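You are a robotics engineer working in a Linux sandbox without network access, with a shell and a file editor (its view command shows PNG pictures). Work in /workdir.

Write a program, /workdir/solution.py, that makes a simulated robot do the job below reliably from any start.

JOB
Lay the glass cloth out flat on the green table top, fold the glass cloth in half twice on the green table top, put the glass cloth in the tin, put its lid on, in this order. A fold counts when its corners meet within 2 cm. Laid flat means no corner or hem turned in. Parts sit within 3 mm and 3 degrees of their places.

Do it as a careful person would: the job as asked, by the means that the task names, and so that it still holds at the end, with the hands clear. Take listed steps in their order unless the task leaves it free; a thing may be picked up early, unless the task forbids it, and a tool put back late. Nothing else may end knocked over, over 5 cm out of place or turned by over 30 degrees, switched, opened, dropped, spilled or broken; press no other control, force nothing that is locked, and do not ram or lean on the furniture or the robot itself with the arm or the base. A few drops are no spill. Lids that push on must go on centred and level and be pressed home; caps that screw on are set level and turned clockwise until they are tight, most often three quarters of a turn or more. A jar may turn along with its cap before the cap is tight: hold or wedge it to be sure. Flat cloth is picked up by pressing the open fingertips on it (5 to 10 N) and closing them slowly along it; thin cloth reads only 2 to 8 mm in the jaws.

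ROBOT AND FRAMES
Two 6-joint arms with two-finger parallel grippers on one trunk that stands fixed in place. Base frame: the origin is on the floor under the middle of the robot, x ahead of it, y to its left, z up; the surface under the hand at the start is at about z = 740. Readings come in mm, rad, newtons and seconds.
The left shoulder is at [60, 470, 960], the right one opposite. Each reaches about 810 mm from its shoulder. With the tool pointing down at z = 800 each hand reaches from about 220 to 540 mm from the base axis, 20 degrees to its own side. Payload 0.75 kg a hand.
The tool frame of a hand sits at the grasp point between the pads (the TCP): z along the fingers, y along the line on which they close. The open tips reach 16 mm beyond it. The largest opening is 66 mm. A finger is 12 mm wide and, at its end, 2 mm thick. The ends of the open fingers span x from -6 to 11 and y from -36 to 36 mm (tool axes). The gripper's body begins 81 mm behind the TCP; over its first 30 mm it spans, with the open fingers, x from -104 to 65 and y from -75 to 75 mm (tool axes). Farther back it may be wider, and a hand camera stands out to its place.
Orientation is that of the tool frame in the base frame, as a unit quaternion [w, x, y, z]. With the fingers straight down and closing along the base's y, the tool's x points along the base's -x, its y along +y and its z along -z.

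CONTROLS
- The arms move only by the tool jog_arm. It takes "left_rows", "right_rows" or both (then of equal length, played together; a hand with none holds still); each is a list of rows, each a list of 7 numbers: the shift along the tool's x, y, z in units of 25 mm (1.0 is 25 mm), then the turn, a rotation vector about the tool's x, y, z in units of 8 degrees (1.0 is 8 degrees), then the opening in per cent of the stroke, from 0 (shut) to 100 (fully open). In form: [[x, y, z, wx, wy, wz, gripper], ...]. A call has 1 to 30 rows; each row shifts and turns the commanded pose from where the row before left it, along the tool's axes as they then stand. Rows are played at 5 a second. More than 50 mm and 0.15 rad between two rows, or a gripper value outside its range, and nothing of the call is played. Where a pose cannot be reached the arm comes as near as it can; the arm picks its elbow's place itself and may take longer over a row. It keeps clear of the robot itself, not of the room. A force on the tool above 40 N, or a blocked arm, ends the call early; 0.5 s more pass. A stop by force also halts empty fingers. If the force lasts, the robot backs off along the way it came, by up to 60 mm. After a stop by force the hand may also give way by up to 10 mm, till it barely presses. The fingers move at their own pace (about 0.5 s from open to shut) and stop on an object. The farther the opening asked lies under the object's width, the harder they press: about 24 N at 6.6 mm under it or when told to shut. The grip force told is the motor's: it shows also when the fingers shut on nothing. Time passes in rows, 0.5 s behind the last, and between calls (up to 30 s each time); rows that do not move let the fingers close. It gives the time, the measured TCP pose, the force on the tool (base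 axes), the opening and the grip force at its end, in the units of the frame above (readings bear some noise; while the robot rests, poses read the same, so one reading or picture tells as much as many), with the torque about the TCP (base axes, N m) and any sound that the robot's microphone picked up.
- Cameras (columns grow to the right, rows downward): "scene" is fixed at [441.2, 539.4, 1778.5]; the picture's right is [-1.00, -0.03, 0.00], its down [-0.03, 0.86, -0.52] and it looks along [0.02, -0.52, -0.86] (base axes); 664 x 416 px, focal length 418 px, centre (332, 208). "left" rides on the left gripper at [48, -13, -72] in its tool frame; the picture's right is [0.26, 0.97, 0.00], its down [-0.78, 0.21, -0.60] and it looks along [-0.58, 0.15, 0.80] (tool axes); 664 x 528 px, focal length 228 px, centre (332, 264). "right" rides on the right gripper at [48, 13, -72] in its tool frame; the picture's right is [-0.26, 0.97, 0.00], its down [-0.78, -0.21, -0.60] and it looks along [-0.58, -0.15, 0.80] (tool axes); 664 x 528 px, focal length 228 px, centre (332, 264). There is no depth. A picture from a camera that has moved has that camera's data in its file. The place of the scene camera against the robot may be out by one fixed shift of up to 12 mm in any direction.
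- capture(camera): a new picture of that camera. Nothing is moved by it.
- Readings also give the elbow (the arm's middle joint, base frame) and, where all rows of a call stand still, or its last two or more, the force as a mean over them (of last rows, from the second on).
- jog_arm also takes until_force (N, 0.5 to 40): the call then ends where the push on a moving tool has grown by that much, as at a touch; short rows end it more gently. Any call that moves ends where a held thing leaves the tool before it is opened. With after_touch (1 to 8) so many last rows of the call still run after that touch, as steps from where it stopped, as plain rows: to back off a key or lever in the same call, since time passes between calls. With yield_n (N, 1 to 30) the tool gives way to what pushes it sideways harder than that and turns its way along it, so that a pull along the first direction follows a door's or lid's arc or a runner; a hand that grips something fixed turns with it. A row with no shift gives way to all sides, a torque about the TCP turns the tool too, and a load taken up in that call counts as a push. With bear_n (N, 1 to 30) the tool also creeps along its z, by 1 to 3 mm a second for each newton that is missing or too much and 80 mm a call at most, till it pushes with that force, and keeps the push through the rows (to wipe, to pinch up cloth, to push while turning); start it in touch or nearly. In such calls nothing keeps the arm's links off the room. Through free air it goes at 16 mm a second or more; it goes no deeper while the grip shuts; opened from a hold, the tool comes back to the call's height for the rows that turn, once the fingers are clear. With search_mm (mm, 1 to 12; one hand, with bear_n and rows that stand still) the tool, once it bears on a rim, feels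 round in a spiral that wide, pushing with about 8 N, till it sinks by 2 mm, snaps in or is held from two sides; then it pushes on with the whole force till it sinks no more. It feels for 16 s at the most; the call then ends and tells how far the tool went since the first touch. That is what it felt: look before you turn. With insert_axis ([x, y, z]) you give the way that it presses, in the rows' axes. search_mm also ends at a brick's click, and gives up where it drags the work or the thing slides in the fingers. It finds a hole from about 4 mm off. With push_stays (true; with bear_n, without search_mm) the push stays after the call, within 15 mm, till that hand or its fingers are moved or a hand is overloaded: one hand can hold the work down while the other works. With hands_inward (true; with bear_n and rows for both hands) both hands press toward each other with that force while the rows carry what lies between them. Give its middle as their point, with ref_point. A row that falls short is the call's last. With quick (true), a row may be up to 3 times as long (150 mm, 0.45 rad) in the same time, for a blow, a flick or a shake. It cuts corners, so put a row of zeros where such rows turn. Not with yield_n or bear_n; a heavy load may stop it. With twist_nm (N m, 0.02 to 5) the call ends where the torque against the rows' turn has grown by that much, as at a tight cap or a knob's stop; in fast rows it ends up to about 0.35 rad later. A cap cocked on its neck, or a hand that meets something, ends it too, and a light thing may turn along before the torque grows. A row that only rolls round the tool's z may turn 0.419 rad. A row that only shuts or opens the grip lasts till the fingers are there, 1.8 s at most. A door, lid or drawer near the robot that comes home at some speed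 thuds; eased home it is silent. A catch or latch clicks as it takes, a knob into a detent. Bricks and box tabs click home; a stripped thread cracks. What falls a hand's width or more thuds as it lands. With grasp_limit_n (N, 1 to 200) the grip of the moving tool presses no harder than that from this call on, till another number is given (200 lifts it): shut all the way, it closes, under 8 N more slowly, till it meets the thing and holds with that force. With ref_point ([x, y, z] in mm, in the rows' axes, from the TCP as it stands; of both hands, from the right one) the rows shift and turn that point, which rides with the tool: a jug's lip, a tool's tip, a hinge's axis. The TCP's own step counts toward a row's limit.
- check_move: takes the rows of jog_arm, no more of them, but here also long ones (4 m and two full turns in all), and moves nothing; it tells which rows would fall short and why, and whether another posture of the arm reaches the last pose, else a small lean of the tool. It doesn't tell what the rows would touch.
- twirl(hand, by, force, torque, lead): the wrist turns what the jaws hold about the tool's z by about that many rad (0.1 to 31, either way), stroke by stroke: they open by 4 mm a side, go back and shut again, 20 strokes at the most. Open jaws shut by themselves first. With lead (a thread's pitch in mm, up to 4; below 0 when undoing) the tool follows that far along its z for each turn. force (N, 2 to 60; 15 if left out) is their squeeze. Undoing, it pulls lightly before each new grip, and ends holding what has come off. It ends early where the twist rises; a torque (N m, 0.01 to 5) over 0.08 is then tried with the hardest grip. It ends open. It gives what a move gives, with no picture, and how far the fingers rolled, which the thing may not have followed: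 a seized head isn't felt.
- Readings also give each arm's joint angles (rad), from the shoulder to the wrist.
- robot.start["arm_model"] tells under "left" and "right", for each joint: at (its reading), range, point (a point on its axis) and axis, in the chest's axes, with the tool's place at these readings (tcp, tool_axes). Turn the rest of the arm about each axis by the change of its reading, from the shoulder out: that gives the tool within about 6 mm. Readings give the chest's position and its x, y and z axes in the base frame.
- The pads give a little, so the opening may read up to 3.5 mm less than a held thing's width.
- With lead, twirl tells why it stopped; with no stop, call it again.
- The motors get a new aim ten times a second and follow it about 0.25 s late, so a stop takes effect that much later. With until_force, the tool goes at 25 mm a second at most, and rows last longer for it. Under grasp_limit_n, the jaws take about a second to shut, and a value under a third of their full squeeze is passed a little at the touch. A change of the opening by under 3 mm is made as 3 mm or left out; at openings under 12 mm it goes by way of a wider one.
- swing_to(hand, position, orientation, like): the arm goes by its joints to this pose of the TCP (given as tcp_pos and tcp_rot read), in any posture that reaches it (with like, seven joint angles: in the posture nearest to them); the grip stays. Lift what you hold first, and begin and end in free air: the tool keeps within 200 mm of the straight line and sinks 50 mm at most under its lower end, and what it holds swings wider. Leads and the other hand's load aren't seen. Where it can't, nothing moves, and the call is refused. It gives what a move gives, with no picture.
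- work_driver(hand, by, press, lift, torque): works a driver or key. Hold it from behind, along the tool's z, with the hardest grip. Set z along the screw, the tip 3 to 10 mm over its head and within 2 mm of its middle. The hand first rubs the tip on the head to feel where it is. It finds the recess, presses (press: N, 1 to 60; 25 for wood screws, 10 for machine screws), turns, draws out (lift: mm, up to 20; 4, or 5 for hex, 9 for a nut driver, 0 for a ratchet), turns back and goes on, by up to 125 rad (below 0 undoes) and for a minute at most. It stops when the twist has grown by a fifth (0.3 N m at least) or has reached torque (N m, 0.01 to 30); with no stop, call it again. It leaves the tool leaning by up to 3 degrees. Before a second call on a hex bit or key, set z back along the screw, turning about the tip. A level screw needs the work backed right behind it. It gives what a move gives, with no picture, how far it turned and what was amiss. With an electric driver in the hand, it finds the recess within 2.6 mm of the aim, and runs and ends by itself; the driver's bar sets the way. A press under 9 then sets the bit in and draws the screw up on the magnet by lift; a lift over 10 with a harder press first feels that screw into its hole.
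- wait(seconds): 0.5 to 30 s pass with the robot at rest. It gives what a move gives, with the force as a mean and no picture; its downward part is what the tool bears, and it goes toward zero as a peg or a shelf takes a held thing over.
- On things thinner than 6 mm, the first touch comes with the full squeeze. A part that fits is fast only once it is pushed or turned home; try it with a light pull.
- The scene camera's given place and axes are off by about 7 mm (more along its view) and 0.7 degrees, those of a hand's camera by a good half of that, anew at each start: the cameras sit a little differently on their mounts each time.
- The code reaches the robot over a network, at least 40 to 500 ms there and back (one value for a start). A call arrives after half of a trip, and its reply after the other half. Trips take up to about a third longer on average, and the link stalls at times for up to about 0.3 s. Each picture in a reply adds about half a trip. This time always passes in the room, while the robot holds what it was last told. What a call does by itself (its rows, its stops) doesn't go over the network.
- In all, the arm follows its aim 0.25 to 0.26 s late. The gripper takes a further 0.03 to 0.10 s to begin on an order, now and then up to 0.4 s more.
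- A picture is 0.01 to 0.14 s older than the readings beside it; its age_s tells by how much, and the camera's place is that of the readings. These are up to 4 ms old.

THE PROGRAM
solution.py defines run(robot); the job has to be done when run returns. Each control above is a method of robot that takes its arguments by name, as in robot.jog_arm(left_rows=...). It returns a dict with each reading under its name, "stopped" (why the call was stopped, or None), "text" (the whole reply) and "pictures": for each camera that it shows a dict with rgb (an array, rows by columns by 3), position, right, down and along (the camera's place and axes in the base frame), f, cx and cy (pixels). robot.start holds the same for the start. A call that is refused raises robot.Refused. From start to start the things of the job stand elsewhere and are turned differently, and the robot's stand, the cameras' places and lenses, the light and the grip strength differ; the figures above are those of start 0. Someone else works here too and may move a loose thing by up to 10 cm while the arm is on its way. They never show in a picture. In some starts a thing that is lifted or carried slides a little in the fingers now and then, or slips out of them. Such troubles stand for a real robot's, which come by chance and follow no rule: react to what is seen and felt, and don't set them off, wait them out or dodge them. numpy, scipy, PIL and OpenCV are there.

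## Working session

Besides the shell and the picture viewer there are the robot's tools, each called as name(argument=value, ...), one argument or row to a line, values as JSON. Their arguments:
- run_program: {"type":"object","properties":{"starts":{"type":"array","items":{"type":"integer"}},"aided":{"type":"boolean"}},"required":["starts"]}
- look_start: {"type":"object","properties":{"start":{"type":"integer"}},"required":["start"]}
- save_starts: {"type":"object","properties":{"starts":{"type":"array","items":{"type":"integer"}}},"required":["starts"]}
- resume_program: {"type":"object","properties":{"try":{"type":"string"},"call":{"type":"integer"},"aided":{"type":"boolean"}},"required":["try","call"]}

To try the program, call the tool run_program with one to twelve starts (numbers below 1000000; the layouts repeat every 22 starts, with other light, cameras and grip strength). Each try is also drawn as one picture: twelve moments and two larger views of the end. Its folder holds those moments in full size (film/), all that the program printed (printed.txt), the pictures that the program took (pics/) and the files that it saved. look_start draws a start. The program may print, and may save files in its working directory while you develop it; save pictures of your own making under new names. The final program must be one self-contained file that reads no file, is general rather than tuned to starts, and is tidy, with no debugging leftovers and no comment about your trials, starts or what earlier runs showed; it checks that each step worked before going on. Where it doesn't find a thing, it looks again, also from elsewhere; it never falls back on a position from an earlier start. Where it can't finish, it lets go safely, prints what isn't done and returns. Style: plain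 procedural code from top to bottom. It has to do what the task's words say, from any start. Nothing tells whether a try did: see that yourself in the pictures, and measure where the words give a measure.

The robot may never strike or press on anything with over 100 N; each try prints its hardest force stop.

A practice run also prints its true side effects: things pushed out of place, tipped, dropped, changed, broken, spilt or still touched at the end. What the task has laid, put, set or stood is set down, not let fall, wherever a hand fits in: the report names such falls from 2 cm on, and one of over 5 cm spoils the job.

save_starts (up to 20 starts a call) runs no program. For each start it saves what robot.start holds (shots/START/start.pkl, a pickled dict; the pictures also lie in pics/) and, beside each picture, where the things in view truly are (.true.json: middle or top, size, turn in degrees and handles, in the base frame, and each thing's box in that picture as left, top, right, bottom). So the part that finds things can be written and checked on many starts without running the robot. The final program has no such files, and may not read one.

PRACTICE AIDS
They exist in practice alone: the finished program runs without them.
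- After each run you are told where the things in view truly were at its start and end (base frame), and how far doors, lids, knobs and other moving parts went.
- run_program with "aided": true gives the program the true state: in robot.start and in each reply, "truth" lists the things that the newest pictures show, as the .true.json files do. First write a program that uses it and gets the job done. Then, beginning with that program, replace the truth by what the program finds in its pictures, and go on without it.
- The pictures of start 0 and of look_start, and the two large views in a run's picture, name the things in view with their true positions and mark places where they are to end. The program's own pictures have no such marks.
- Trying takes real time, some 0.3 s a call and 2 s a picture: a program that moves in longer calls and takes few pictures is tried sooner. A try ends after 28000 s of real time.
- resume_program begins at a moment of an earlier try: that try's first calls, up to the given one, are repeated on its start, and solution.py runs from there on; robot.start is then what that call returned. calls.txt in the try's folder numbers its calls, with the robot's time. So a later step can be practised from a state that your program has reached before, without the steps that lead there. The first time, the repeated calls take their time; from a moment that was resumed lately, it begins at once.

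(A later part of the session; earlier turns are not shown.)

```bash
cd /workdir; sed -n 1,330p dev/parts/p5*
```

```text
# ---------------------------------------------------------------- handling the cloth

NEAR_HEM = 258.0
CARRYING_ANGLES = np.mgrid[-120:121:10, -40:81:5, -40:41:10].reshape(3, -1)
CARRYING_AXES = tool_axes(*CARRYING_ANGLES)
# By what is pinched: its layers, the opening, how far inside the edges the outer fingertip and the
# fingers' middle come down at least, by how many degrees the outer finger dips, and how much standing upright counts.
PINCHES = {"corner": (1, 32.0, -3.0, 9.0, 0.0, 1.0), "top": (2, 32.0, 9.0, 14.0, 0.0, 1.0),
           "sheet": (1, 43.0, 0.0, 12.0, 0.0, 1.0), "pad": (4, 66.0, -5.0, 0.0, 2.3, 1.0),
           "free": (2, 47.0, -14.0, (0.0, 14.0), 2.3, 8.0), "joined": (2, 47.0, -14.0, (0.0, 12.0), 0.5, 1.0),
           "ear": (1, 12.0, 52.0, 0.0, -5.0, 1.0)}


def survey(centre=None):
    """Look at the whole cloth with both hands; returns its plan."""
    for attempt in range(4):
        if centre is None:
            if attempt:
                park(HANDS)
            view = table_view([snap("scene")], state["top"].mean(axis=0), 510, 3.0)
            if view["outline"] is None or view["area"] < 0.08 * CLOTH ** 2:
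                continue
            centre = view["centre"]
        travel({hand: viewpoint(hand, at(centre + [0, SIDE[hand] * 125], TABLE), 370,
                                heading=-SIDE[hand] * 90, low=15) for hand in HANDS})
        view = table_view([snap(camera) for camera in HANDS + ("scene",)], centre, 330, 1.5)
        true_cloth("survey")  #D
        if view["outline"] is None or view["area"] < 0.12 * CLOTH ** 2:
            centre = None
        elif np.linalg.norm(view["centre"] - centre) > 70 and attempt < 3:
            centre = view["centre"]
        else:
            return view
    raise Unfinished("the cloth is nowhere to be seen")


def spot_at(place, inward, edges, kind, care=1.0, **more):
    """How to pinch the cloth at a place on its outline, inside the edges that have these inward bearings.

    The fingers close along the last edge; care tells how much that matters.
    """
    how = zip(("layers", "opening", "margin", "inset", "dip", "upright"), PINCHES[kind])
    return dict(how, place=place, inward=inward, edges=np.array([direction(edge) for edge in edges]),
                heading=edges[-1], care=care, **more)


def corner_spot(corner, toward, kind="corner", **options):
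    """A spot in a corner, with the fingers closing along that edge which runs nearer to the bearing toward."""
    inward = corner["inward"]
    turn = np.copysign(45, wrapped(toward - inward))
    return dict(corner, **spot_at(corner["place"], inward, [inward + turn, inward - turn], kind, **options))


def edge_spot(place, inward, kind, **options):
    """A spot inside an edge, with the fingers closing across it."""
    return dict(spot_at(place, inward, [inward], kind, care=3.0, **options), heading=inward + 90)


def hem_spots(left, right, **options):
    """The spots at which the hands take a hem by its corners."""
    run = bearing(left["place"] - right["place"])
    return {"left": corner_spot(left, run + 180, **options), "right": corner_spot(right, run, **options)}


def pinch_place(spot, axes=None):
    """The place between the open fingertips."""
    closing = direction(spot["heading"] + 90 if axes is None else bearing(axes[:, 1]))
    insets = np.maximum(spot["margin"] + spot["opening"] / 2 * np.abs(spot["edges"] @ closing), spot["inset"])
    return spot["place"] + insets @ spot["edges"]


def plan_pinch(spots):
    """The tool axes with which the hands can pinch their spots together and their cost, or None."""
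    turn, tilt = (grid.ravel() for grid in np.meshgrid(np.arange(-180, 180, 5), np.arange(-20, 41, 4)))
    tips, ways = {}, {}
    for hand, spot in spots.items():
        tips[hand] = at(pinch_place(spot), TABLE + 2 * spot["layers"] - 2)
        heading = spot["heading"] + turn
        costs = (spot["upright"] * (tilt ** 2 / 30 + 0.3 * np.abs(tilt))
                 + spot["care"] * np.abs(wrapped(turn, 180))
                 + 0.15 * np.maximum(np.abs(wrapped(heading - azimuth(hand, tips[hand]))) - 75, 0))
        roll = spot["dip"] * spot["edges"][0] @ direction(heading + 90)
        ways[hand] = postures(hand, tips[hand], tool_axes(heading, tilt, roll), costs, 12)
    return keep_apart(tips, ways)


def over(spot, axes):
    return at(pinch_place(spot, axes), TABLE + 75) - at(axes[:, 2], 0) * 60, axes, STROKE


def hover_over(spots):
    """Bring the open hands over their spots. Returns the axes in which they are to pinch, or None."""
    axes, _ = plan_pinch(spots) or (None, None)
    arrived = axes and travel({hand: over(spots[hand], axes[hand]) for hand in spots}, height=865.0)
    return axes if arrived else None


def to_middle_line(view, spot, place):
    """The step along a spot's edge from a place on it to the cloth's middle line, which runs beside a stripe.

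    It is nil for spots that are not meant to lie on that line.
    """
    if "stripe" not in spot:
        return np.zeros(2)
    steps = np.arange(-21, 21.1, 0.5)[:, None] * spot["stripe"]
    profile = gaussian_filter1d(redness(view, place + STRIPE / 2 * spot["stripe"] + steps, spot["inward"]), 5)
    note("stripe", steps[np.argmax(profile)] @ spot["stripe"], 100 * profile.max(), 100 * np.median(profile))  #D
    return steps[np.argmax(profile)] * (profile.max() > np.median(profile) + 0.02)


def spot_below(hand, spot):
    """Find the corner or edge of a spot again from close by. Returns the spot as seen, or None."""
    view, inward = table_view([snap(hand)], spot["place"], 110, 0.7), direction(spot["inward"])
    costs = [(distance(c["place"], spot["place"]) + 0.3 * c["angles"][:2].mean()
              + 0.3 * abs(wrapped(c["inward"] - spot["inward"])), k, c)
             for k, c in enumerate(corners_of(view, widest=160))
             if distance(c["place"], spot["place"]) < 40 and abs(wrapped(c["inward"] - spot["inward"])) < 60]
    draw("hover" + hand[0], view, [spot["place"]], [(c["place"], c["place"] + 20 * direction(c["inward"])) for _, _, c in sorted(costs)[:1]])  #D
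    note("corner", hand, spot["place"], costs and min(costs)[2])  #D
    if costs and len(spot["edges"]) == 2:
        return dict(spot, place=min(costs)[2]["place"])
    if view["outline"] is None or not view["seen"].any():
        return None
    offsets = view["outline"][view["seen"]] - spot["place"]
    nearest = offsets[np.argmin(np.linalg.norm(offsets, axis=1))]
    place = spot["place"] + nearest @ inward * inward
    return dict(spot, place=place + to_middle_line(view, spot, place)) if np.linalg.norm(nearest) < 18 else None


def holds_cloth(hand):
    return 0.35 < grip_width(hand) < 14


def upward_force(hand):
    return state["readings"].get(hand + "_mean force", state["readings"][hand + "_force"])[2]


def press(places, floor=TABLE, gently=False):
    """Lower the fingertips from just over a floor until they push on it.

    An arm gives way both up and outward, so its aim sinks and draws in alike.
    """
    free = {hand: upward_force(hand) for hand in places}
    out = {hand: place - state["shoulder"][hand][:2] for hand, place in places.items()}
    spring = {hand: (np.linalg.norm(out[hand]) / 430) ** 2 for hand in places}
    depths = {hand: (pose_of(hand)[0] - aim_of(hand)[0])[2] + 1.7 + spring[hand] if gently else 5 * spring[hand] - 1
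              for hand in places}
    for _ in range(8 if gently else 6):
        move({hand: (at(places[hand] - 0.6 * (depths[hand] + 2) * unit(out[hand]), floor - depths[hand]), None, None)
              for hand in places}, speed=50, rest=3)
        weak = [hand for hand in places if upward_force(hand) - free[hand] < 5]
        note("pressed", {hand: (pose_of(hand)[0] - at(place, TABLE), upward_force(hand) - free[hand]) for hand, place in places.items()})  #D
        if not weak:
            break
        for hand in weak:
            depths[hand] += 1.3 * spring[hand] if gently else 2 + 2 * spring[hand]


def close_slowly(spots):
    """Close the fingers a little with each row, so that the cloth rises between them.

    A hand moves and rolls meanwhile, so that its inner finger stays put and the outer one
    keeps to the table and pushes the edge. Returns by how much it moves.
    """
    paths, drift = {}, {}
    steps = max(5, *(int(spot["opening"] - 24) // 4 for spot in spots.values()))
    for hand, spot in spots.items():
        (tip, axes), inward = aim_of(hand), at(spot["edges"][0], 0)
        closing = at(direction(bearing(axes[:, 1])), 0)
        drift[hand], paths[hand] = (spot["opening"] / 2 - 2) * (closing @ inward) * closing - 0.7 * UP, []
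        for share in np.linspace(0, 1, steps + 1)[1:]:
            opening = spot["opening"] * (1 - share) + 24 * share
            roll = np.radians(spot["dip"]) * (spot["opening"] / max(opening, 28) - 1) * np.cross(inward, UP)
            paths[hand].append((tip + share * drift[hand], cv2.Rodrigues(roll)[0] @ axes, opening))
    if not follow(paths):
        move({hand: path[-1] for hand, path in paths.items()}, speed=60)
    move({hand: (None, None, 14) for hand in spots})
    set_grip(spots, 0)
    return drift


def jammed(hand, layers):
    """Whether a piece of cloth stands crosswise between the fingers, so that they don't clamp the other layers."""
    return layers > 1 and grip_width(hand) > 2 * PLY * layers + 2.8


def landing_error(hand, spot):
    """The step that would take the fingers, which press on the cloth, to their place in a spot."""
    tip, inward = pose_of(hand)[0][:2], spot["edges"][0]
    if "stripe" in spot:
        return to_middle_line(table_view([snap(hand)], tip, 70, 0.7), spot, tip - spot["inset"] * inward)
    depth = None
    if spot["dip"] > 0:
        depth = depth_inside(table_view([snap(hand)], tip, 70, 0.7), tip, inward)
    note("depth", hand, depth)  #D
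    return np.zeros(2) if depth is None else np.clip(spot["margin"] + spot["opening"] / 2 - depth, -12, 12) * inward


def press_on(spots, axes):
    """Press the open fingertips on the cloth at spots. Returns the places that the hands aim at for it.

    A first descent shows how far the arms trail; the second comes the same way and allows for it.
    """
    def descend(places, **options):
        follow({hand: [(at(place + 9 * direction(azimuth(hand, place) + 90), TABLE + 42),
                        axes[hand], spots[hand]["opening"]), (at(place, TABLE + 24), None, None),
                       (at(place, TABLE + 11 + 2 * layers), None, None)]
                for hand, place in places.items()}, speed=130, **options)

    aims = {hand: pinch_place(spot, axes[hand]) for hand, spot in spots.items()}
    layers = max(spot["layers"] for spot in spots.values())
    descend(aims)
    places = {hand: 2 * aim - pose_of(hand)[0][:2] for hand, aim in aims.items()}
    astray = dict(places)
    for _ in range(4):
        descend(astray, rest=3)
        note("landing", {hand: pose_of(hand)[0] - at(aim, TABLE) for hand, aim in aims.items()})  #D
        press(astray, TABLE + 4 * (layers > 1), gently=layers > 2)
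        for hand in list(astray):
            miss = landing_error(hand, spots[hand])
            if np.linalg.norm(miss) < 2.6:
                del astray[hand]
            else:
                astray[hand] = places[hand] = places[hand] + 0.8 * miss
        if not astray:
            break
    return places


def pinch(spots, places):
    """Close the fingers that press on spots, and lift the pleats a little."""
    state["pinched"].update({hand: pose_of(hand) for hand in spots})
    drift = close_slowly(spots)
    for _ in range(2):
        stuck = [hand for hand, spot in spots.items() if jammed(hand, spot["layers"])]
        if stuck:
            note("REBITE", {hand: grip_width(hand) for hand in stuck})  #D
            set_grip(stuck, 22)
            set_grip(stuck, 0)
    note("closed", {hand: (pose_of(hand)[0] - at(place, TABLE), grip_width(hand)) for hand, place in places.items()})  #D
    move({hand: (at(place + drift[hand][:2], TABLE + 14), None, None) for hand, place in places.items()}, speed=60, rest=3)
    note("lifted", [grip_width(hand) for hand in places])  #D


def take(spots):
    """Look closely at spots, note where they are seen and pinch them. Returns whether all are held.

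    A hand that comes up empty may have pressed with one finger only, so it tries again rolled either way.
    """
    def failed_at(hands):
        state["failed"] += [spots[hand]["place"] for hand in hands]
        state["misses"] += 1
        return False

    axes = hover_over(spots)
    seen = {hand: axes and spot_below(hand, spot) for hand, spot in spots.items()}
    if not all(seen.values()):
        return failed_at(hand for hand in spots if not seen[hand])
    if not all(within_reach(hand, at(pinch_place(spot, axes[hand]), TABLE), axes[hand])
               for hand, spot in seen.items()):
        axes = hover_over(seen)
        if not axes:
            return failed_at(spots)
    spots.update(seen)
    pinch(spots, press_on(spots, axes))
    roll = {hand: np.copysign(np.radians(2.5), (state["pinched"][hand][1] - axes[hand])[2, 1]) for hand in spots}
    for share in (1, -2):
        empty = [hand for hand in spots if not holds_cloth(hand)]
        if not empty:
            break
        note("EMPTY", empty, roll)  #D
        axes.update({hand: axes[hand] @ cv2.Rodrigues(np.array([share * roll[hand], 0, 0]))[0] for hand in empty})
        move({hand: over(spots[hand], axes[hand]) for hand in empty})
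        for hand in empty:
            spot = spot_below(hand, spots[hand]) or spots[hand]
            spots[hand] = dict(spot, opening=min(spot["opening"] + 6, STROKE), inset=np.add(spot["inset"], 4))
        again = {hand: spots[hand] for hand in empty}
        pinch(again, press_on(again, axes))
    empty = [hand for hand in spots if not holds_cloth(hand)]
    if empty:
        let_go(spots)
        return failed_at(empty)
    state["failed"], state["misses"] = [], 0
    return True


def draw_up(hands, floor=TABLE):
    """Raise the open fingers out of the cloth, and part the hands if they are close."""
    tips = {hand: at(aim_of(hand)[0], floor + 90) for hand in hands}
    room = {hand: 40 * unit(tips[hand] - tips.get(OTHER[hand], tips[hand])) for hand in hands}
    follow({hand: [(drawn_in(hand, tip, aim_of(hand)[1]), None, None)
                   for tip in (tips[hand] - 40 * UP, tips[hand] + room[hand] * (hands_apart() < 220))]
            for hand in hands}, speed=150)


def let_go(hands, floor=TABLE, opening=42):
    """Open the fingers just over a floor and draw them up."""
    move({hand: (at(aim_of(hand)[0], floor + 4 + 17 * abs(aim_of(hand)[1][2, 1])), None, None)
          for hand in hands}, speed=100)
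    set_grip(hands, opening)
    draw_up(hands, floor)


def sweep_out():
    """Let go of a hem and brush its corners outward, as far as there is room."""
    tips = {hand: aim_of(hand)[0][:2] for hand in HANDS}
    move({hand: (at(tips[hand], TABLE + 3), None, None) for hand in HANDS}, speed=100)
    set_grip(HANDS, 24)
    goals = {}
    for hand, tip in tips.items():
        way = [at(tip + length * unit(tip - tips[OTHER[hand]]), TABLE + 8) for length in (38, 26, 14, 0)]
        goals[hand] = next((end for end in way if clear_of_things(end, aim_of(hand)[1])), way[-1]), None, None
    move(goals, speed=70)
    draw_up(HANDS)


def brush(strokes, outward):
    """Open the fingers that press on the cloth by a stroke for each hand, then draw them up.

    The inner finger holds the cloth down; the outer one skims over it and at last presses it flat.
    """
    level = cv2.Rodrigues(np.radians(6.5) * np.cross(UP, outward))[0]
    follow({hand: [(aim_of(hand)[0] + part * (outward / 2 + 0.04 * UP), None, PINCHES["ear"][1] + part)
                   for part in np.linspace(0, stroke, 6)[1:]] + [(None, level @ aim_of(hand)[1], None)]
            for hand, stroke in strokes.items()}, rest=3)
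    if len(strokes) > 1: ends("brushed")  #D
    draw_up(strokes)
```

```bash
cd /workdir; sed -n 331,670p dev/parts/p5*
```

```text
def ways_to_slide(hand, start, pivot, shift, turn, floor):
    """The ways (tips, axes, cost) in which a hand can turn what it presses at start about pivot and shift it."""
    shares = np.linspace(0, 1, 7)
    tips = np.array([at(pivot + share ** 1.5 * shift + about_z(share * turn)[:2, :2] @ (start - pivot), floor)
                     for share in shares])
    for askew in range(-60, 61, 20):
        headings = azimuth(hand, tips[3]) + askew + (shares - 0.5) * turn
        tilts = [least_tilt(hand, tip, heading, margin=8) for tip, heading in zip(tips, headings)]
        if None not in tilts:
            yield tips, tool_axes(headings, tilts), max(tilts) + 0.1 * abs(askew)


def plan_slide(starts, *motion):
    """The cheapest ways by hand in which the hands slide the cloth without touching each other, or None."""
    pairings = product(*(ways_to_slide(hand, start, *motion) for hand, start in starts.items()))
    for ways in sorted(pairings, key=lambda ways: sum(cost for *_, cost in ways)):
        poses = {hand: list(zip(tips, axes)) for hand, (tips, axes, _) in zip(starts, ways)}
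        balls = [[arm_balls(hand, *pose) for pose in poses[hand]] for hand in poses]
        if len(balls) == 1 or min(map(gap_between, *balls)) > 28:
            return poses
    return None


def slide(choices, pivot, shift, floor=TABLE):
    """Press the open fingertips on the cloth, then turn it about pivot and shift it on the floor.

    Of the choices (places by hand, turn) the first that the hands can follow is taken. Returns whether there is one.
    """
    for starts, turn in choices:
        ways = plan_slide(starts, pivot, shift, turn, floor)
        if not ways:
            continue
        note("slide", starts, turn)  #D
        goals = {hand: (way[0][0] + 90 * UP, way[0][1], 60) for hand, way in ways.items()}
        travel({hand: goals.get(hand, parking(hand)) for hand in HANDS})
        move({hand: (at(start, floor + 24), None, None) for hand, start in starts.items()}, speed=100, rest=3)
        press(starts, floor + 4)
        follow({hand: [(tip + aim_of(hand)[0] - way[0][0], axes, None) for tip, axes in way]
                for hand, way in ways.items()}, speed=70, rest=1)
        draw_up(starts, floor)
        state["spine"] += turn
        return True
    return False


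def either_hand(place, turn=0.0):
    """The choices for sliding the cloth with one hand: the nearer hand and the whole turn first."""
    return [({hand: place}, share * turn) for share in (1.0, 0.5, 0.0)
            for hand in sorted(HANDS, key=lambda hand: -SIDE[hand] * place[1])]


def plan_carry(stations, start=None, upright=True, lean=0.0):
    """Paths through stations (tips by hand) that twist the held cloth least, and their cost.

    The hands stand upright if they can, or else keep the tilt of their pinch; their fingers lean away
    from the robot by lean. Stations out of reach are left out; the cost is then endless.
    """
    def run_of(tips):
        return bearing(tips["left"] - tips["right"]) if len(tips) == 2 else 0.0

    poses = dict(start or {hand: aim_of(hand) for hand in stations[0]})
    paths, total = {hand: [] for hand in poses}, 0.0
    first_run = run_of({hand: tip for hand, (tip, _) in poses.items()})
    grip = {hand: heading_of(axes) - first_run for hand, (_, axes) in poses.items()}
    tilts = {hand: 0.0 if upright else bearing(-state["pinched"][hand][1][2, ::-2]) for hand in poses}
    for tips in stations:
        height = min(tip[2] for tip in tips.values()) - TABLE
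        leaning = cv2.Rodrigues(-np.radians(lean) * at(direction(run_of(tips)), 0))[0]
        ways, weights = {}, [0.35 if upright else 2.5, 0, 0.25 if height > 45 else 2.0]
        for hand, (last_tip, last_axes) in poses.items():
            wanted = grip[hand] + run_of(tips)
            candidates = leaning @ about_z(wanted) @ CARRYING_AXES
            costs = (0.4 * angle_between(candidates, leaning @ tool_axes(wanted, tilts[hand]))
                     + weights @ np.abs(CARRYING_ANGLES) + 0.25 * angle_between(candidates, last_axes))
            unwinding = np.abs(wrist_roll(hand, tips[hand], candidates) - wrist_roll(hand, last_tip, last_axes))
            ways[hand] = postures(hand, tips[hand], candidates, np.where(unwinding < 130, costs, np.inf))
        plan = keep_apart(tips, ways)
        total += plan[1] if plan else np.inf
        if plan:
            for hand in poses:
                poses[hand] = tips[hand], plan[0][hand]
                paths[hand].append((*poses[hand], None))
    return paths, total


def carry(stations, speed, **options):
    """Take the held cloth through stations. Returns whether it is still held."""
    paths, _ = plan_carry(stations, **options)
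    if all(paths.values()):
        follow(paths, speed)
    return all(holds_cloth(hand) for hand in paths)


def dragging(ends, back, drop, floor=TABLE):
    """Stations on which cloth that hangs down by drop is dragged out from ends + back to ends."""
    return [{hand: at(end[:2] + share * np.asarray(back), floor + 7 + rise * drop)
             for hand, end in ends.items()} for share, rise in
            ((1.0, 1.11), (0.98, 1.02), (0.75, 0.82), (0.5, 0.55), (0.25, 0.24), (0.1, 0.07), (0.03, 0.01), (0, 0))]


def abreast(x, z, span):
    """Tips for both hands holding a hem crosswise, z over the table."""
    return {hand: np.array([x, state["middle"] + SIDE[hand] * span / 2, TABLE + z]) for hand in HANDS}


def hands_apart():
    return np.linalg.norm(pose_of("left")[0] - pose_of("right")[0])


# ---------------------------------------------------------------- laying it flat

def square_corners(view, leeway):
    """The corners of the cloth if it is a full square with straight hems, give or take leeway; else none."""
    corners = view["area"] > (1.015 - 0.004 * leeway) * CLOTH ** 2 and rectangle(view, 0) or []
    note("flat?", corners and [np.array([c[k] for c in corners]) for k in ("side", "missing", "bend")])  #D
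    is_square = all(corner["side"] > CLOTH - 5 - leeway and corner["bend"] < 7 + leeway for corner in corners)
    return corners if is_square else []


def brush_corner(corner):
    """Brush open a corner that stands up or is turned in on top."""
    spot = edge_spot(corner["place"], corner["inward"], "ear")
    for hand in sorted(HANDS, key=lambda hand: distance(state["shoulder"][hand][:2], spot["place"])):
        axes = hover_over({hand: dict(spot, margin=spot["margin"] / 2)})
        if axes:
            note("EAR", hand, corner["place"], corner["missing"])  #D
            press_on({hand: spot}, axes)
            return brush({hand: 52}, -at(spot["edges"][0], 0))


def bluntness(corner):
    return np.maximum(corner["angles"] - 95, 0).mean()


def failures_at(corner):
    """A cost for each time that pinching has failed there."""
    return 20 * sum(distance(corner["place"], place) < 25 for place in state["failed"])


def likely_hems(view, luck):
    """The pairs of corners that most likely end one hem, the best first.

    In a heap the corners nearest the robot lie free. After the cloth has been laid,
    the corners that hung down (far: 1, near: -1) are truer than those that were held.
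    Folded cloth has them across from its spine, where only the top layer is to be taken.
    Half open cloth has them at the ends of a straight side of full length.
    """
    corners, around, area = corners_of(view), len(view["outline"]), view["area"] / CLOTH ** 2
    heaped = area < 0.45
    for corner in corners:
        offset = corner["place"] - view["centre"]
        trailing = -offset @ direction(state["spine"]) if state["folds"] else offset[0] * (state["hung"] or -heaped)
        corner["doubt"] = luck() + failures_at(corner) + (
            0.5 * bluntness(corner) - 0.4 * trailing if heaped or state["folds"] else bluntness(corner) - 0.025 * trailing)
    options = []
    for left in corners:
        for right in corners:
            gap = left["place"] - right["place"]
            apart, length = abs(wrapped(left["index"] - right["index"], around)), np.linalg.norm(gap)
            askew = abs(wrapped(bearing(gap) - 90))
            full = area < 0.8 and CLOTH - 35 < length and apart < 1.1 * length
            kind = "top" if state["folds"] or full and area < 0.62 else "corner"
            if 60 < length < CLOTH + 25 and askew < 115:
                options.append((left["doubt"] + right["doubt"] + 0.2 * askew
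                                + (-45 if full else 200 * max(abs(apart / around - 0.24) - 0.06, 0)),
                                hem_spots(left, right, kind=kind, care=0.3 if heaped else 1.0)))
    options.sort(key=lambda option: option[0])
    note("options", [(o[0], o[1]["left"]["place"], o[1]["right"]["place"]) for o in options[:3]])  #D
    draw("survey", view, [c["place"] for c in corners], [(o[1]["left"]["place"], o[1]["right"]["place"]) for o in options[:1]])  #D
    return [hem for _, hem in options[:5]]


def length_of(hem):
    return np.linalg.norm(hem["left"]["place"] - hem["right"]["place"])


def pull_corner(pulls):
    """Do the cheapest of the pulls (cost, corner, where to) that a hand can."""
    for _, corner, end in sorted(pulls, key=lambda pull: pull[0] + failures_at(pull[1])):
        if (end[0] < NEAR_HEM + 55 or square_distance(end, state["tin"]) < TIN_HALF + 35
                or square_distance(end, state["lid"]) < LID_HALF + 25):
            continue
        spot, stations = corner_spot(corner, corner["inward"], care=0.1), [at(end, TABLE + 20)]
        for hand in sorted(HANDS, key=lambda hand: -SIDE[hand] * (corner["place"][1] + end[1])):
            plan = plan_pinch({hand: spot})
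            if plan and plan_carry([{hand: stations[0]}], {hand: over(spot, plan[0][hand])[:2]})[1] < np.inf:
                note("pull", hand, corner["place"], end)  #D
                park([OTHER[hand]])
                if take({hand: spot}):
                    carry([{hand: tip} for tip in [aim_of(hand)[0] + 35 * UP] + stations], 120)
                    let_go([hand])
                return
    state["misses"] += 1


def part_corners(view, hem):
    """Draw one end of a hem away from the other, so that there is room for both hands."""
    pulls = []
    for hand, corner in hem.items():
        for angle in range(0, 360, 20):
            for length in (90, 130):
                end = corner["place"] + length * direction(angle)
                gain = (np.linalg.norm(end - hem[OTHER[hand]]["place"])
                        + 0.3 * np.linalg.norm(end - view["centre"]))
                remote = np.linalg.norm(end - [360.0, state["middle"] / 2])
                pulls.append((bluntness(corner) - gain + 0.3 * remote, corner, end))
    pull_corner(pulls)


def fetch_cloth(view, luck):
    """Draw the cloth by one corner toward where both hands reach it."""
    way = np.array([410.0, state["middle"] / 2]) - view["centre"]
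    way = way if np.linalg.norm(way) > 40 else 90 * direction(180 + 10 * luck())
    pull_corner([(0.3 * bluntness(corner) - (corner["place"] - view["centre"]) @ unit(way) + luck(),
                  corner, np.maximum(corner["place"] + way + 25 * unit(way), [NEAR_HEM + 60, -np.inf]))
                 for corner in corners_of(view, widest=165)])


def stretch_hem():
    """Lift the cloth clear of the table and part the hands until its hem is just taut.

    Returns how far apart they are then, or None if the cloth slips out.
    """
    tips = {hand: aim_of(hand)[0] for hand in HANDS}
    span = min(hands_apart() - 8, CLOTH - 75)
    middle = (tips["left"] + tips["right"]) / 2
    lifted = {hand: middle + span / 2 * unit(tips[hand] - middle) + 80 * UP for hand in HANDS}
    held = carry([lifted, abreast(440, 200, span), abreast(440, 400, span)], 220)
    while held and span < CLOTH + 40:
        span += 24 if span < CLOTH - 100 else 12
        held = carry([abreast(440, 400, span)], 120)
        note("span", span, hands_apart(), span - hands_apart())  #D
        if held and span - hands_apart() > 14:
            return hands_apart() + 2
    return span if held else None


def over_the_edge(end, span):
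    """Stations on which the hanging cloth dips between table and stand and is drawn out to end.

    The table's edge wipes open what is turned under.
    """
    edge = state["top"][0, 0]
    return [abreast(x, z, span) for x, z in ((edge - 36, 365), (edge - 36, 250), (edge + 110, 205),
                                             (edge + 220, 100), (end - 45, 24), (end - 12, 10), (end, 7))]


def lay_out(span, inward):
    """Drag the hanging cloth onto the table and let go: away from the robot if that is asked for and can be done.

    Returns about where its centre lies.
    """
    ways = [] if inward else [over_the_edge(x, span) for x in (610, 595, 580)]
    ways += [dragging(abreast(NEAR_HEM + 10, 0, span), [x - NEAR_HEM - 10, 0], CLOTH - 10)
             for x in range(700, 400, -20)]
    stations = next((way for way in ways if plan_carry([way[0], way[-1]])[1] < 260), ways[-1])
    start, end = stations[0]["left"][0], stations[-1]["left"][0]
    state["hung"] = 1 if start > end else -1
    note("lay", start, end)  #D
    if not carry(stations[:1], 200):
        return set_down()
    if carry(stations[1:], 200):
        sweep_out()
    else:
        let_go(HANDS)
    return np.array([end + np.clip(start - end, -CLOTH, CLOTH) / 2, state["middle"]])


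def set_down():
    """After a slip, put back what a hand has barely lifted, or drag it out so that its corners come to show."""
    note("SLIPPED", {hand: (pose_of(hand)[0], grip_width(hand)) for hand in HANDS})  #D
    holding = [hand for hand in HANDS if holds_cloth(hand)]
    if len(holding) != 1:
        return let_go(holding) if holding else None
    hand, empty = holding[0], OTHER[holding[0]]
    tip, axes = aim_of(empty)
    move({empty: (drawn_in(empty, tip + [0, 60 * SIDE[empty], 60], axes), None, STROKE)})
    if aim_of(hand)[0][2] < TABLE + 170:
        carry([{hand: at(state["pinched"][hand][0], TABLE + 20)}], 120)
    else:
        park([empty])
        end = {hand: np.array([NEAR_HEM + 45, state["middle"] + 20 * SIDE[hand]])}
        carry(dragging(end, [330, 0], 1.25 * CLOTH), 200)
    let_go([hand])


def turn_cloth(view, turn):
    """Turn the cloth about its centre, and draw that to the middle of the table."""
    note("TURN", view["centre"], turn)  #D
    on_cloth = view["outline"][np.argmin(distance(view["outline"], view["centre"]))]
    if cv2.pointPolygonTest(view["outline"].astype(np.float32), view["centre"].tolist(), False) > 0:
        on_cloth = view["centre"]
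    slide(either_hand(on_cloth, turn), on_cloth, [420.0, max(state["middle"], beside_tin() + 245)] - view["centre"])


def hang_and_lay(view, hem):
    """Lift the cloth by the hem that the hands hold and drag it out. Returns about where it lies then, or None.

    Cloth that was folded twice is still folded once afterwards.
    """
    area, run = view["area"] / CLOTH ** 2, hem["left"]["place"] - hem["right"]["place"]
    inward = area < 0.6 or (view["centre"] - hem["right"]["place"]) @ [run[1], -run[0]] > 0
    inward = inward and not (state["hung"] > 0 and area > 0.93 and state["lays"] > 1)
    open_to = np.sign(run @ direction(state["spine"] - 90 * SIDE[state["free"]]))
    span = stretch_hem()
    state.update(lays=state["lays"] + 1, pulls=0, spine=-90 * open_to,
                 folds=int(state["folds"] == 2 and bool(span) and span < 0.7 * CLOTH))
    return lay_out(span, inward) if span else set_down()


def spread(view, luck):
    """One step toward a flat cloth: hang it by a hem and drag it out, or draw it to where that can be done.

    Returns about where it lies then, or None.
    """
    hems, centre = likely_hems(view, luck), view["centre"]
    hem = next((hem for hem in hems if plan_pinch(hem)), None)
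    is_best = hem and (abs(length_of(hem) - length_of(hems[0])) < 0.01
                       or view["area"] > 0.9 * CLOTH ** 2 and length_of(hem) > CLOTH - 25)
    opened = hems and (view["area"] > 0.6 * CLOTH ** 2 or length_of(hems[0]) > CLOTH - 35)
    may_pull = state["pulls"] < 2
    state["pulls"] += 1
    if state["misses"] > 1:
        turn_cloth(view, 45)
        centre, state["misses"] = None, 0
    elif hems and length_of(hems[0]) < 150 and abs(centre[1] - state["middle"] / 2) < 170 and may_pull:
        part_corners(view, hems[0])
        state["folds"] = 0
    elif opened and not is_best and may_pull:
        turn_cloth(view, wrapped(180 - bearing((hems[0]["left"]["place"] + hems[0]["right"]["place"]) / 2 - centre)))
        centre, state["hung"] = None, -1
    elif hem is None or not is_best and may_pull:
        fetch_cloth(view, luck)
        centre, state["hung"], state["folds"] = None, 0, 0
    elif take(hem):
        centre = hang_and_lay(view, hem)
    return centre
```

```bash
cd /workdir; cat dev/parts/p6*
```

```text
# ---------------------------------------------------------------- folding

FAR_END = 428.0
GRIP_DEPTH = 47.0
FOLD_GAP = 18.0


def middle_spots(view, corners):
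    """The spots at which the hands take the cloth on the line that halves it.

    That line runs beside a stripe, on the side toward the end whose hem is red.
    """
    near_left, near_right, far_right, far_left = (corner["place"] for corner in corners)
    left, right = (near_left + far_left) / 2, (near_right + far_right) / 2
    along = unit(far_left + far_right - near_left - near_right)
    across = bearing(along) + 90
    ends = [(near_right + 0.25 * (near_left - near_right), 1), (far_right + 0.25 * (far_left - far_right), -1)]
    near, far = (redness(view, end + way * np.arange(-2.0, 16.0)[:, None] * along, across).sum() for end, way in ends)
    note("ends", near, far)  #D
    stripe = along if near > far else -along
    return {"left": spot_at(left, across + 180, [across + 180], "sheet", care=5.0, stripe=stripe),
            "right": spot_at(right, across, [across], "sheet", care=5.0, stripe=stripe)}


def holding(centre, turn, span, z):
    """Tips for both hands holding a line of cloth, turned from crosswise by turn, z over the table."""
    return {hand: at(np.add(centre, SIDE[hand] * span / 2 * direction(turn + 90)), TABLE + z) for hand in HANDS}


def held_line():
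    """The middle between the hands, how far their line is turned from crosswise, and its length."""
    left, right = (aim_of(hand)[0][:2] for hand in HANDS)
    return (left + right) / 2, bearing(left - right) - 90, hands_apart()


def fold_in_half(spots):
    """Lift the cloth by its middle line until its halves hang together, and drag it out over the table's edge.

    That wipes open what is turned under. Returns whether the cloth was pinched.
    """
    if not take(spots):
        return False
    middle, lie, span = held_line()
    true_cloth("taken", True); note("grips", [grip_width(hand) for hand in HANDS], span)  #D
    edge, y = state["top"][0, 0], state["middle"]
    hanging = [holding(middle, lie, span, z) for z in (40, 120, 210)]
    hanging += [holding([edge + x, y], 0, span, z) for x, z in ((60, 210), (-36, 210), (-36, 120), (55, 112))]
    dragged = [holding([edge + x, y], 0, span, z) for x, z in ((135, 72), (195, 34), (230, 15), (245, 11))]
    if carry(hanging, 120, upright=False) and carry(dragged, 120, upright=False, lean=-30):
        let_go(HANDS, opening=STROKE)
    else:
        set_down()
    return True


def turn_strip(view):
    """Turn the strip, pressing on both its halves, until it points at the robot.

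    Returns where its centre goes, or None if the hands can't do it.
    """
    goal = np.array([458.0, max(0.0, beside_tin() + 172) + 0.3 * min(state["middle"], 0)])
    choices = []
    for reach in (100, 80):
        for spine in (-90, 90) if state["middle"] <= 0 else (90, -90):
            turn = wrapped(spine - state["spine"])
            far = "left" if turn < 0 else "right"
            outward = direction(-turn)
            if abs(turn) < 120:
                choices.append(({far: view["centre"] + reach * outward, OTHER[far]: view["centre"] - 125 * outward}, turn))
    return goal if slide(choices, view["centre"], goal - view["centre"]) else None


def end_spots(view, corners):
    """The spots at which the hands take the strip's near end; the fingers close along the strip.

    It is noted which hand gets the corner at which the layers lie free of each other,
    how long the strip is and how far from this end its stripes begin.
    """
    near, far = (corners[0], corners[3]), (corners[1], corners[2])
    if near[0]["place"][0] > far[0]["place"][0]:
        near, far = far, near
    along = bearing(far[0]["place"] - near[0]["place"])
    joined, free = (corner_spot(corner, along, kind, care=5.0) for corner, kind in zip(near, ("joined", "free")))
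    state["free"] = "left" if free["place"][1] > joined["place"][1] else "right"
    state["length"] = np.mean([distance(one["place"], other["place"]) for one, other in zip(near, far)])
    state["first stripe"] = first_stripe(view, joined["place"], *joined["edges"])[0]
    note("strip", state["length"], state["first stripe"], first_stripe(view, free["place"], *free["edges"]), first_stripe(view, free["place"], *free["edges"][::-1]))  #D
    return {hand: free if hand == state["free"] else joined for hand in HANDS}


def holds_both_layers():
    """Whether the hands hold the strip's end, and the one at the free corner two layers of it."""
    free = state["free"]
    return holds_cloth(OTHER[free]) and grip_width(free) > 1.6 * PLY and not jammed(free, 2)


def lies_bare(hand, spot):
    """Whether the table shows where the corner of a spot lay, so that no layer was left behind."""
    shot = snap(hand)
    points = spot["place"] + np.mgrid[4:23:2, 6:31:2].reshape(2, -1).T @ spot["edges"]
    pixels = project(shot, np.c_[points, np.full(len(points), TABLE)])
    white, green = (map_coordinates(shot[key].astype(float), pixels.T[::-1], order=0).mean() for key in ("white", "green"))
    note("bare?", hand, white, green)  #D
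    return white < 0.2 * green


def brush_open(hem, outward):
    """Brush a pinched hem open, which is to lie at these places by hand: outward is 1 or -1 (toward the robot).

    Returns how far beyond its place the hem is seen at the free corner, or None.
    """
    run = bearing(hem["left"] - hem["right"])
    way = outward * at(direction(run - 90), 0)
    places = {hand: place[:2] - (GRIP_DEPTH + 17) * way[:2] for hand, place in hem.items()}
    paths, _ = plan_carry([{hand: at(place, TABLE + z) for hand, place in places.items()} for z in (70, 24)],
                          upright=False, lean=5 * outward)
    follow({hand: [(tip, axes, PINCHES["ear"][1]) for tip, axes, _ in path] for hand, path in paths.items()}, speed=100, rest=3)
    press(places, TABLE + 4)
    ends("pressed")  #D
    strokes, beyond = {}, {}
    for hand in HANDS:
        place = pose_of(hand)[0][:2]
        depth = depth_inside(table_view([snap(hand)], place, 105, 0.7, TABLE + 4), place, -way[:2])
        strokes[hand] = np.clip((depth or STROKE) - 15, 25, STROKE - 13)
        beyond[hand] = depth and depth + (place - hem[hand][:2]) @ way[:2]
        note("stroke", hand, depth, beyond[hand])  #D
    brush(strokes, way)
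    return beyond[state["free"]]


def lift_end(spots):
    """Pinch the strip's end and lift it. Unless both layers come up, it is put back. Returns whether they do."""
    if not take(spots):
        return False
    middle, lie, span = held_line()
    ends("taken", spots)  #D
    if holds_both_layers():
        carry([holding(middle + 35 * direction(lie), lie, span, 60)], 80, upright=False)
        ends("lifted")  #D
        if holds_both_layers() and lies_bare(state["free"], spots[state["free"]]):
            return True
        carry([holding(middle - 8 * direction(lie), lie, span, 20)], 80, upright=False)
    let_go(HANDS, TABLE + 5, 34)
    brush_open(holding(middle - GRIP_DEPTH * direction(lie), lie, span - 6, 0), -1)
    ends("back")  #D
    return False


def far_corner(y):
    """The free corner of the strip's far end and the strip's bearing there, or None."""
    view = table_view([snap(hand) for hand in HANDS], [FAR_END + 85, y], 170, 1.0, TABLE + 4)
    draw("lower", view)  #D
    if view["outline"] is None:
        return None
    outline = view["outline"]
    left, right = (np.argmax(outline @ direction(45 * SIDE[hand])) for hand in HANDS)
    end = np.roll(outline, -right, axis=0)[:(left - right) % len(outline) + 1]
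    if not 110 < len(end) < 260:
        return None
    lie = bearing(end[-45:-15].mean(axis=0) - end[15:45].mean(axis=0)) - 90
    note("lower", end[-1], end[0], lie, len(end))  #D
    return end[-1 if state["free"] == "left" else 0], lie


def short_of(corner, lie, span, short, z, inset=15):
    """Tips that hold the strip's end short of the far end, which has this free corner, and z over the table."""
    middle = corner - SIDE[state["free"]] * (inset + span / 2) * direction(lie + 90)
    return holding(middle - short * direction(lie), lie, span, z)


def fold_again():
    """Draw the strip's lifted end toward the robot, then roll it over onto the other end.

    The fingers lean after it, so that they do not crease it. The farther the other end has been drawn along,
    the more cloth they hold, and the sooner they let go. Returns whether the ends were laid on each other.
    """
    ((_, y), _, span), free = held_line(), state["free"]
    carry([holding([x, y], -3 * SIDE[free], span, z) for x, z in ((280, 130), (215, 185))], 100, upright=False)
    carry([holding([FAR_END - 150, y], 0, span, 160)], 100, upright=False, lean=-10)
    station = holding([FAR_END - 85, y], 0, span, 112)
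    for _ in range(2):
        carry([station], 100, upright=False, lean=-25)
        move({hand: (None, None, None) for hand in HANDS}, rest=1)
        ends("out")  #D
        end = holds_both_layers() and far_corner(held_line()[0][1])
        if not end:
            set_down()
            return False
        last, station = station, short_of(*end, span, 85, 112)
        if distance(station[free], last[free]) < 18:
            break
    depth = GRIP_DEPTH + np.clip(FAR_END - end[0][0], -24, 24) / 2
    carry([short_of(*end, span, depth + short, z) for short, z in ((20, 72), (4, 35))], 70, upright=False, lean=-30)
    move({hand: (None, None, None) for hand in HANDS}, rest=1)
    goals = short_of(*end, span, depth, 17)
    trail = {hand: aim_of(hand)[0] - pose_of(hand)[0] for hand in HANDS}
    move({hand: (goals[hand] + at(trail[free], trail[hand][2]), None, None) for hand in HANDS}, speed=50, rest=1)
    ends("laid"); note("AIM", depth, trail, [pose_of(hand)[0] - goals[hand] for hand in HANDS])  #D
    held = holds_both_layers()
    move({hand: (aim_of(hand)[0] + 7 * UP, None, 28) for hand in HANDS}, rest=3)
    carry([short_of(*end, span, depth - 32, 70)], 80, upright=False, lean=-25)
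    ends("up")  #D
    state["overshoot"] = brush_open(short_of(*end, span - 4, 0, 0, inset=17), 1) or 0.0
    ends("done")  #D
    return held


def top_layer_offset(view, corners):
    """How far the top layer ends short of the free corner, lengthwise and sideways, as its stripes tell.

    It is endless if they don't run straight up to that corner.
    """
    spot = corner_spot(corners[3 if state["free"] == "left" else 2], state["spine"])
    stripes = [first_stripe(view, spot["place"], *edges) for edges in (spot["edges"], spot["edges"][::-1])]
    note("stripes", stripes, state["first stripe"], state["overshoot"], "L", corners[3 if state["free"] == "left" else 1]["side"], state["length"])  #D
    starts, regularity = np.transpose(stripes)
    offset = wrapped(starts - [state["first stripe"], -1.5] - 12, STRIPE_PITCH) + 12
    return offset if regularity.min() > 0.45 else np.full(2, np.inf)


def folded_corners(view):
    """The corners of the folded cloth, beginning with those of its spine, or None if its layers are astray.

    It is a rectangle of the right size only if its layers lie on each other.
    """
    if state["folds"] == 1:
        _, (length, width), angle = cv2.minAreaRect(view["outline"].astype(np.float32))
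        state["spine"] += wrapped(angle + 90 * (length > width) - state["spine"], 180)
    corners = rectangle(view, state["spine"] + 180)
    note("folded?", corners and [np.array([c[k] for c in corners]) for k in ("side", "missing", "bend")])  #D
    if not corners or not all(-32 < corner["side"] - side < 21 and corner["missing"] < 18
                              for corner, side in zip(corners, (CLOTH / state["folds"], CLOTH / 2) * 2)):
        return None
    state["spine"] = bearing(corners[2]["place"] - corners[3]["place"]) - 90
    return corners
```

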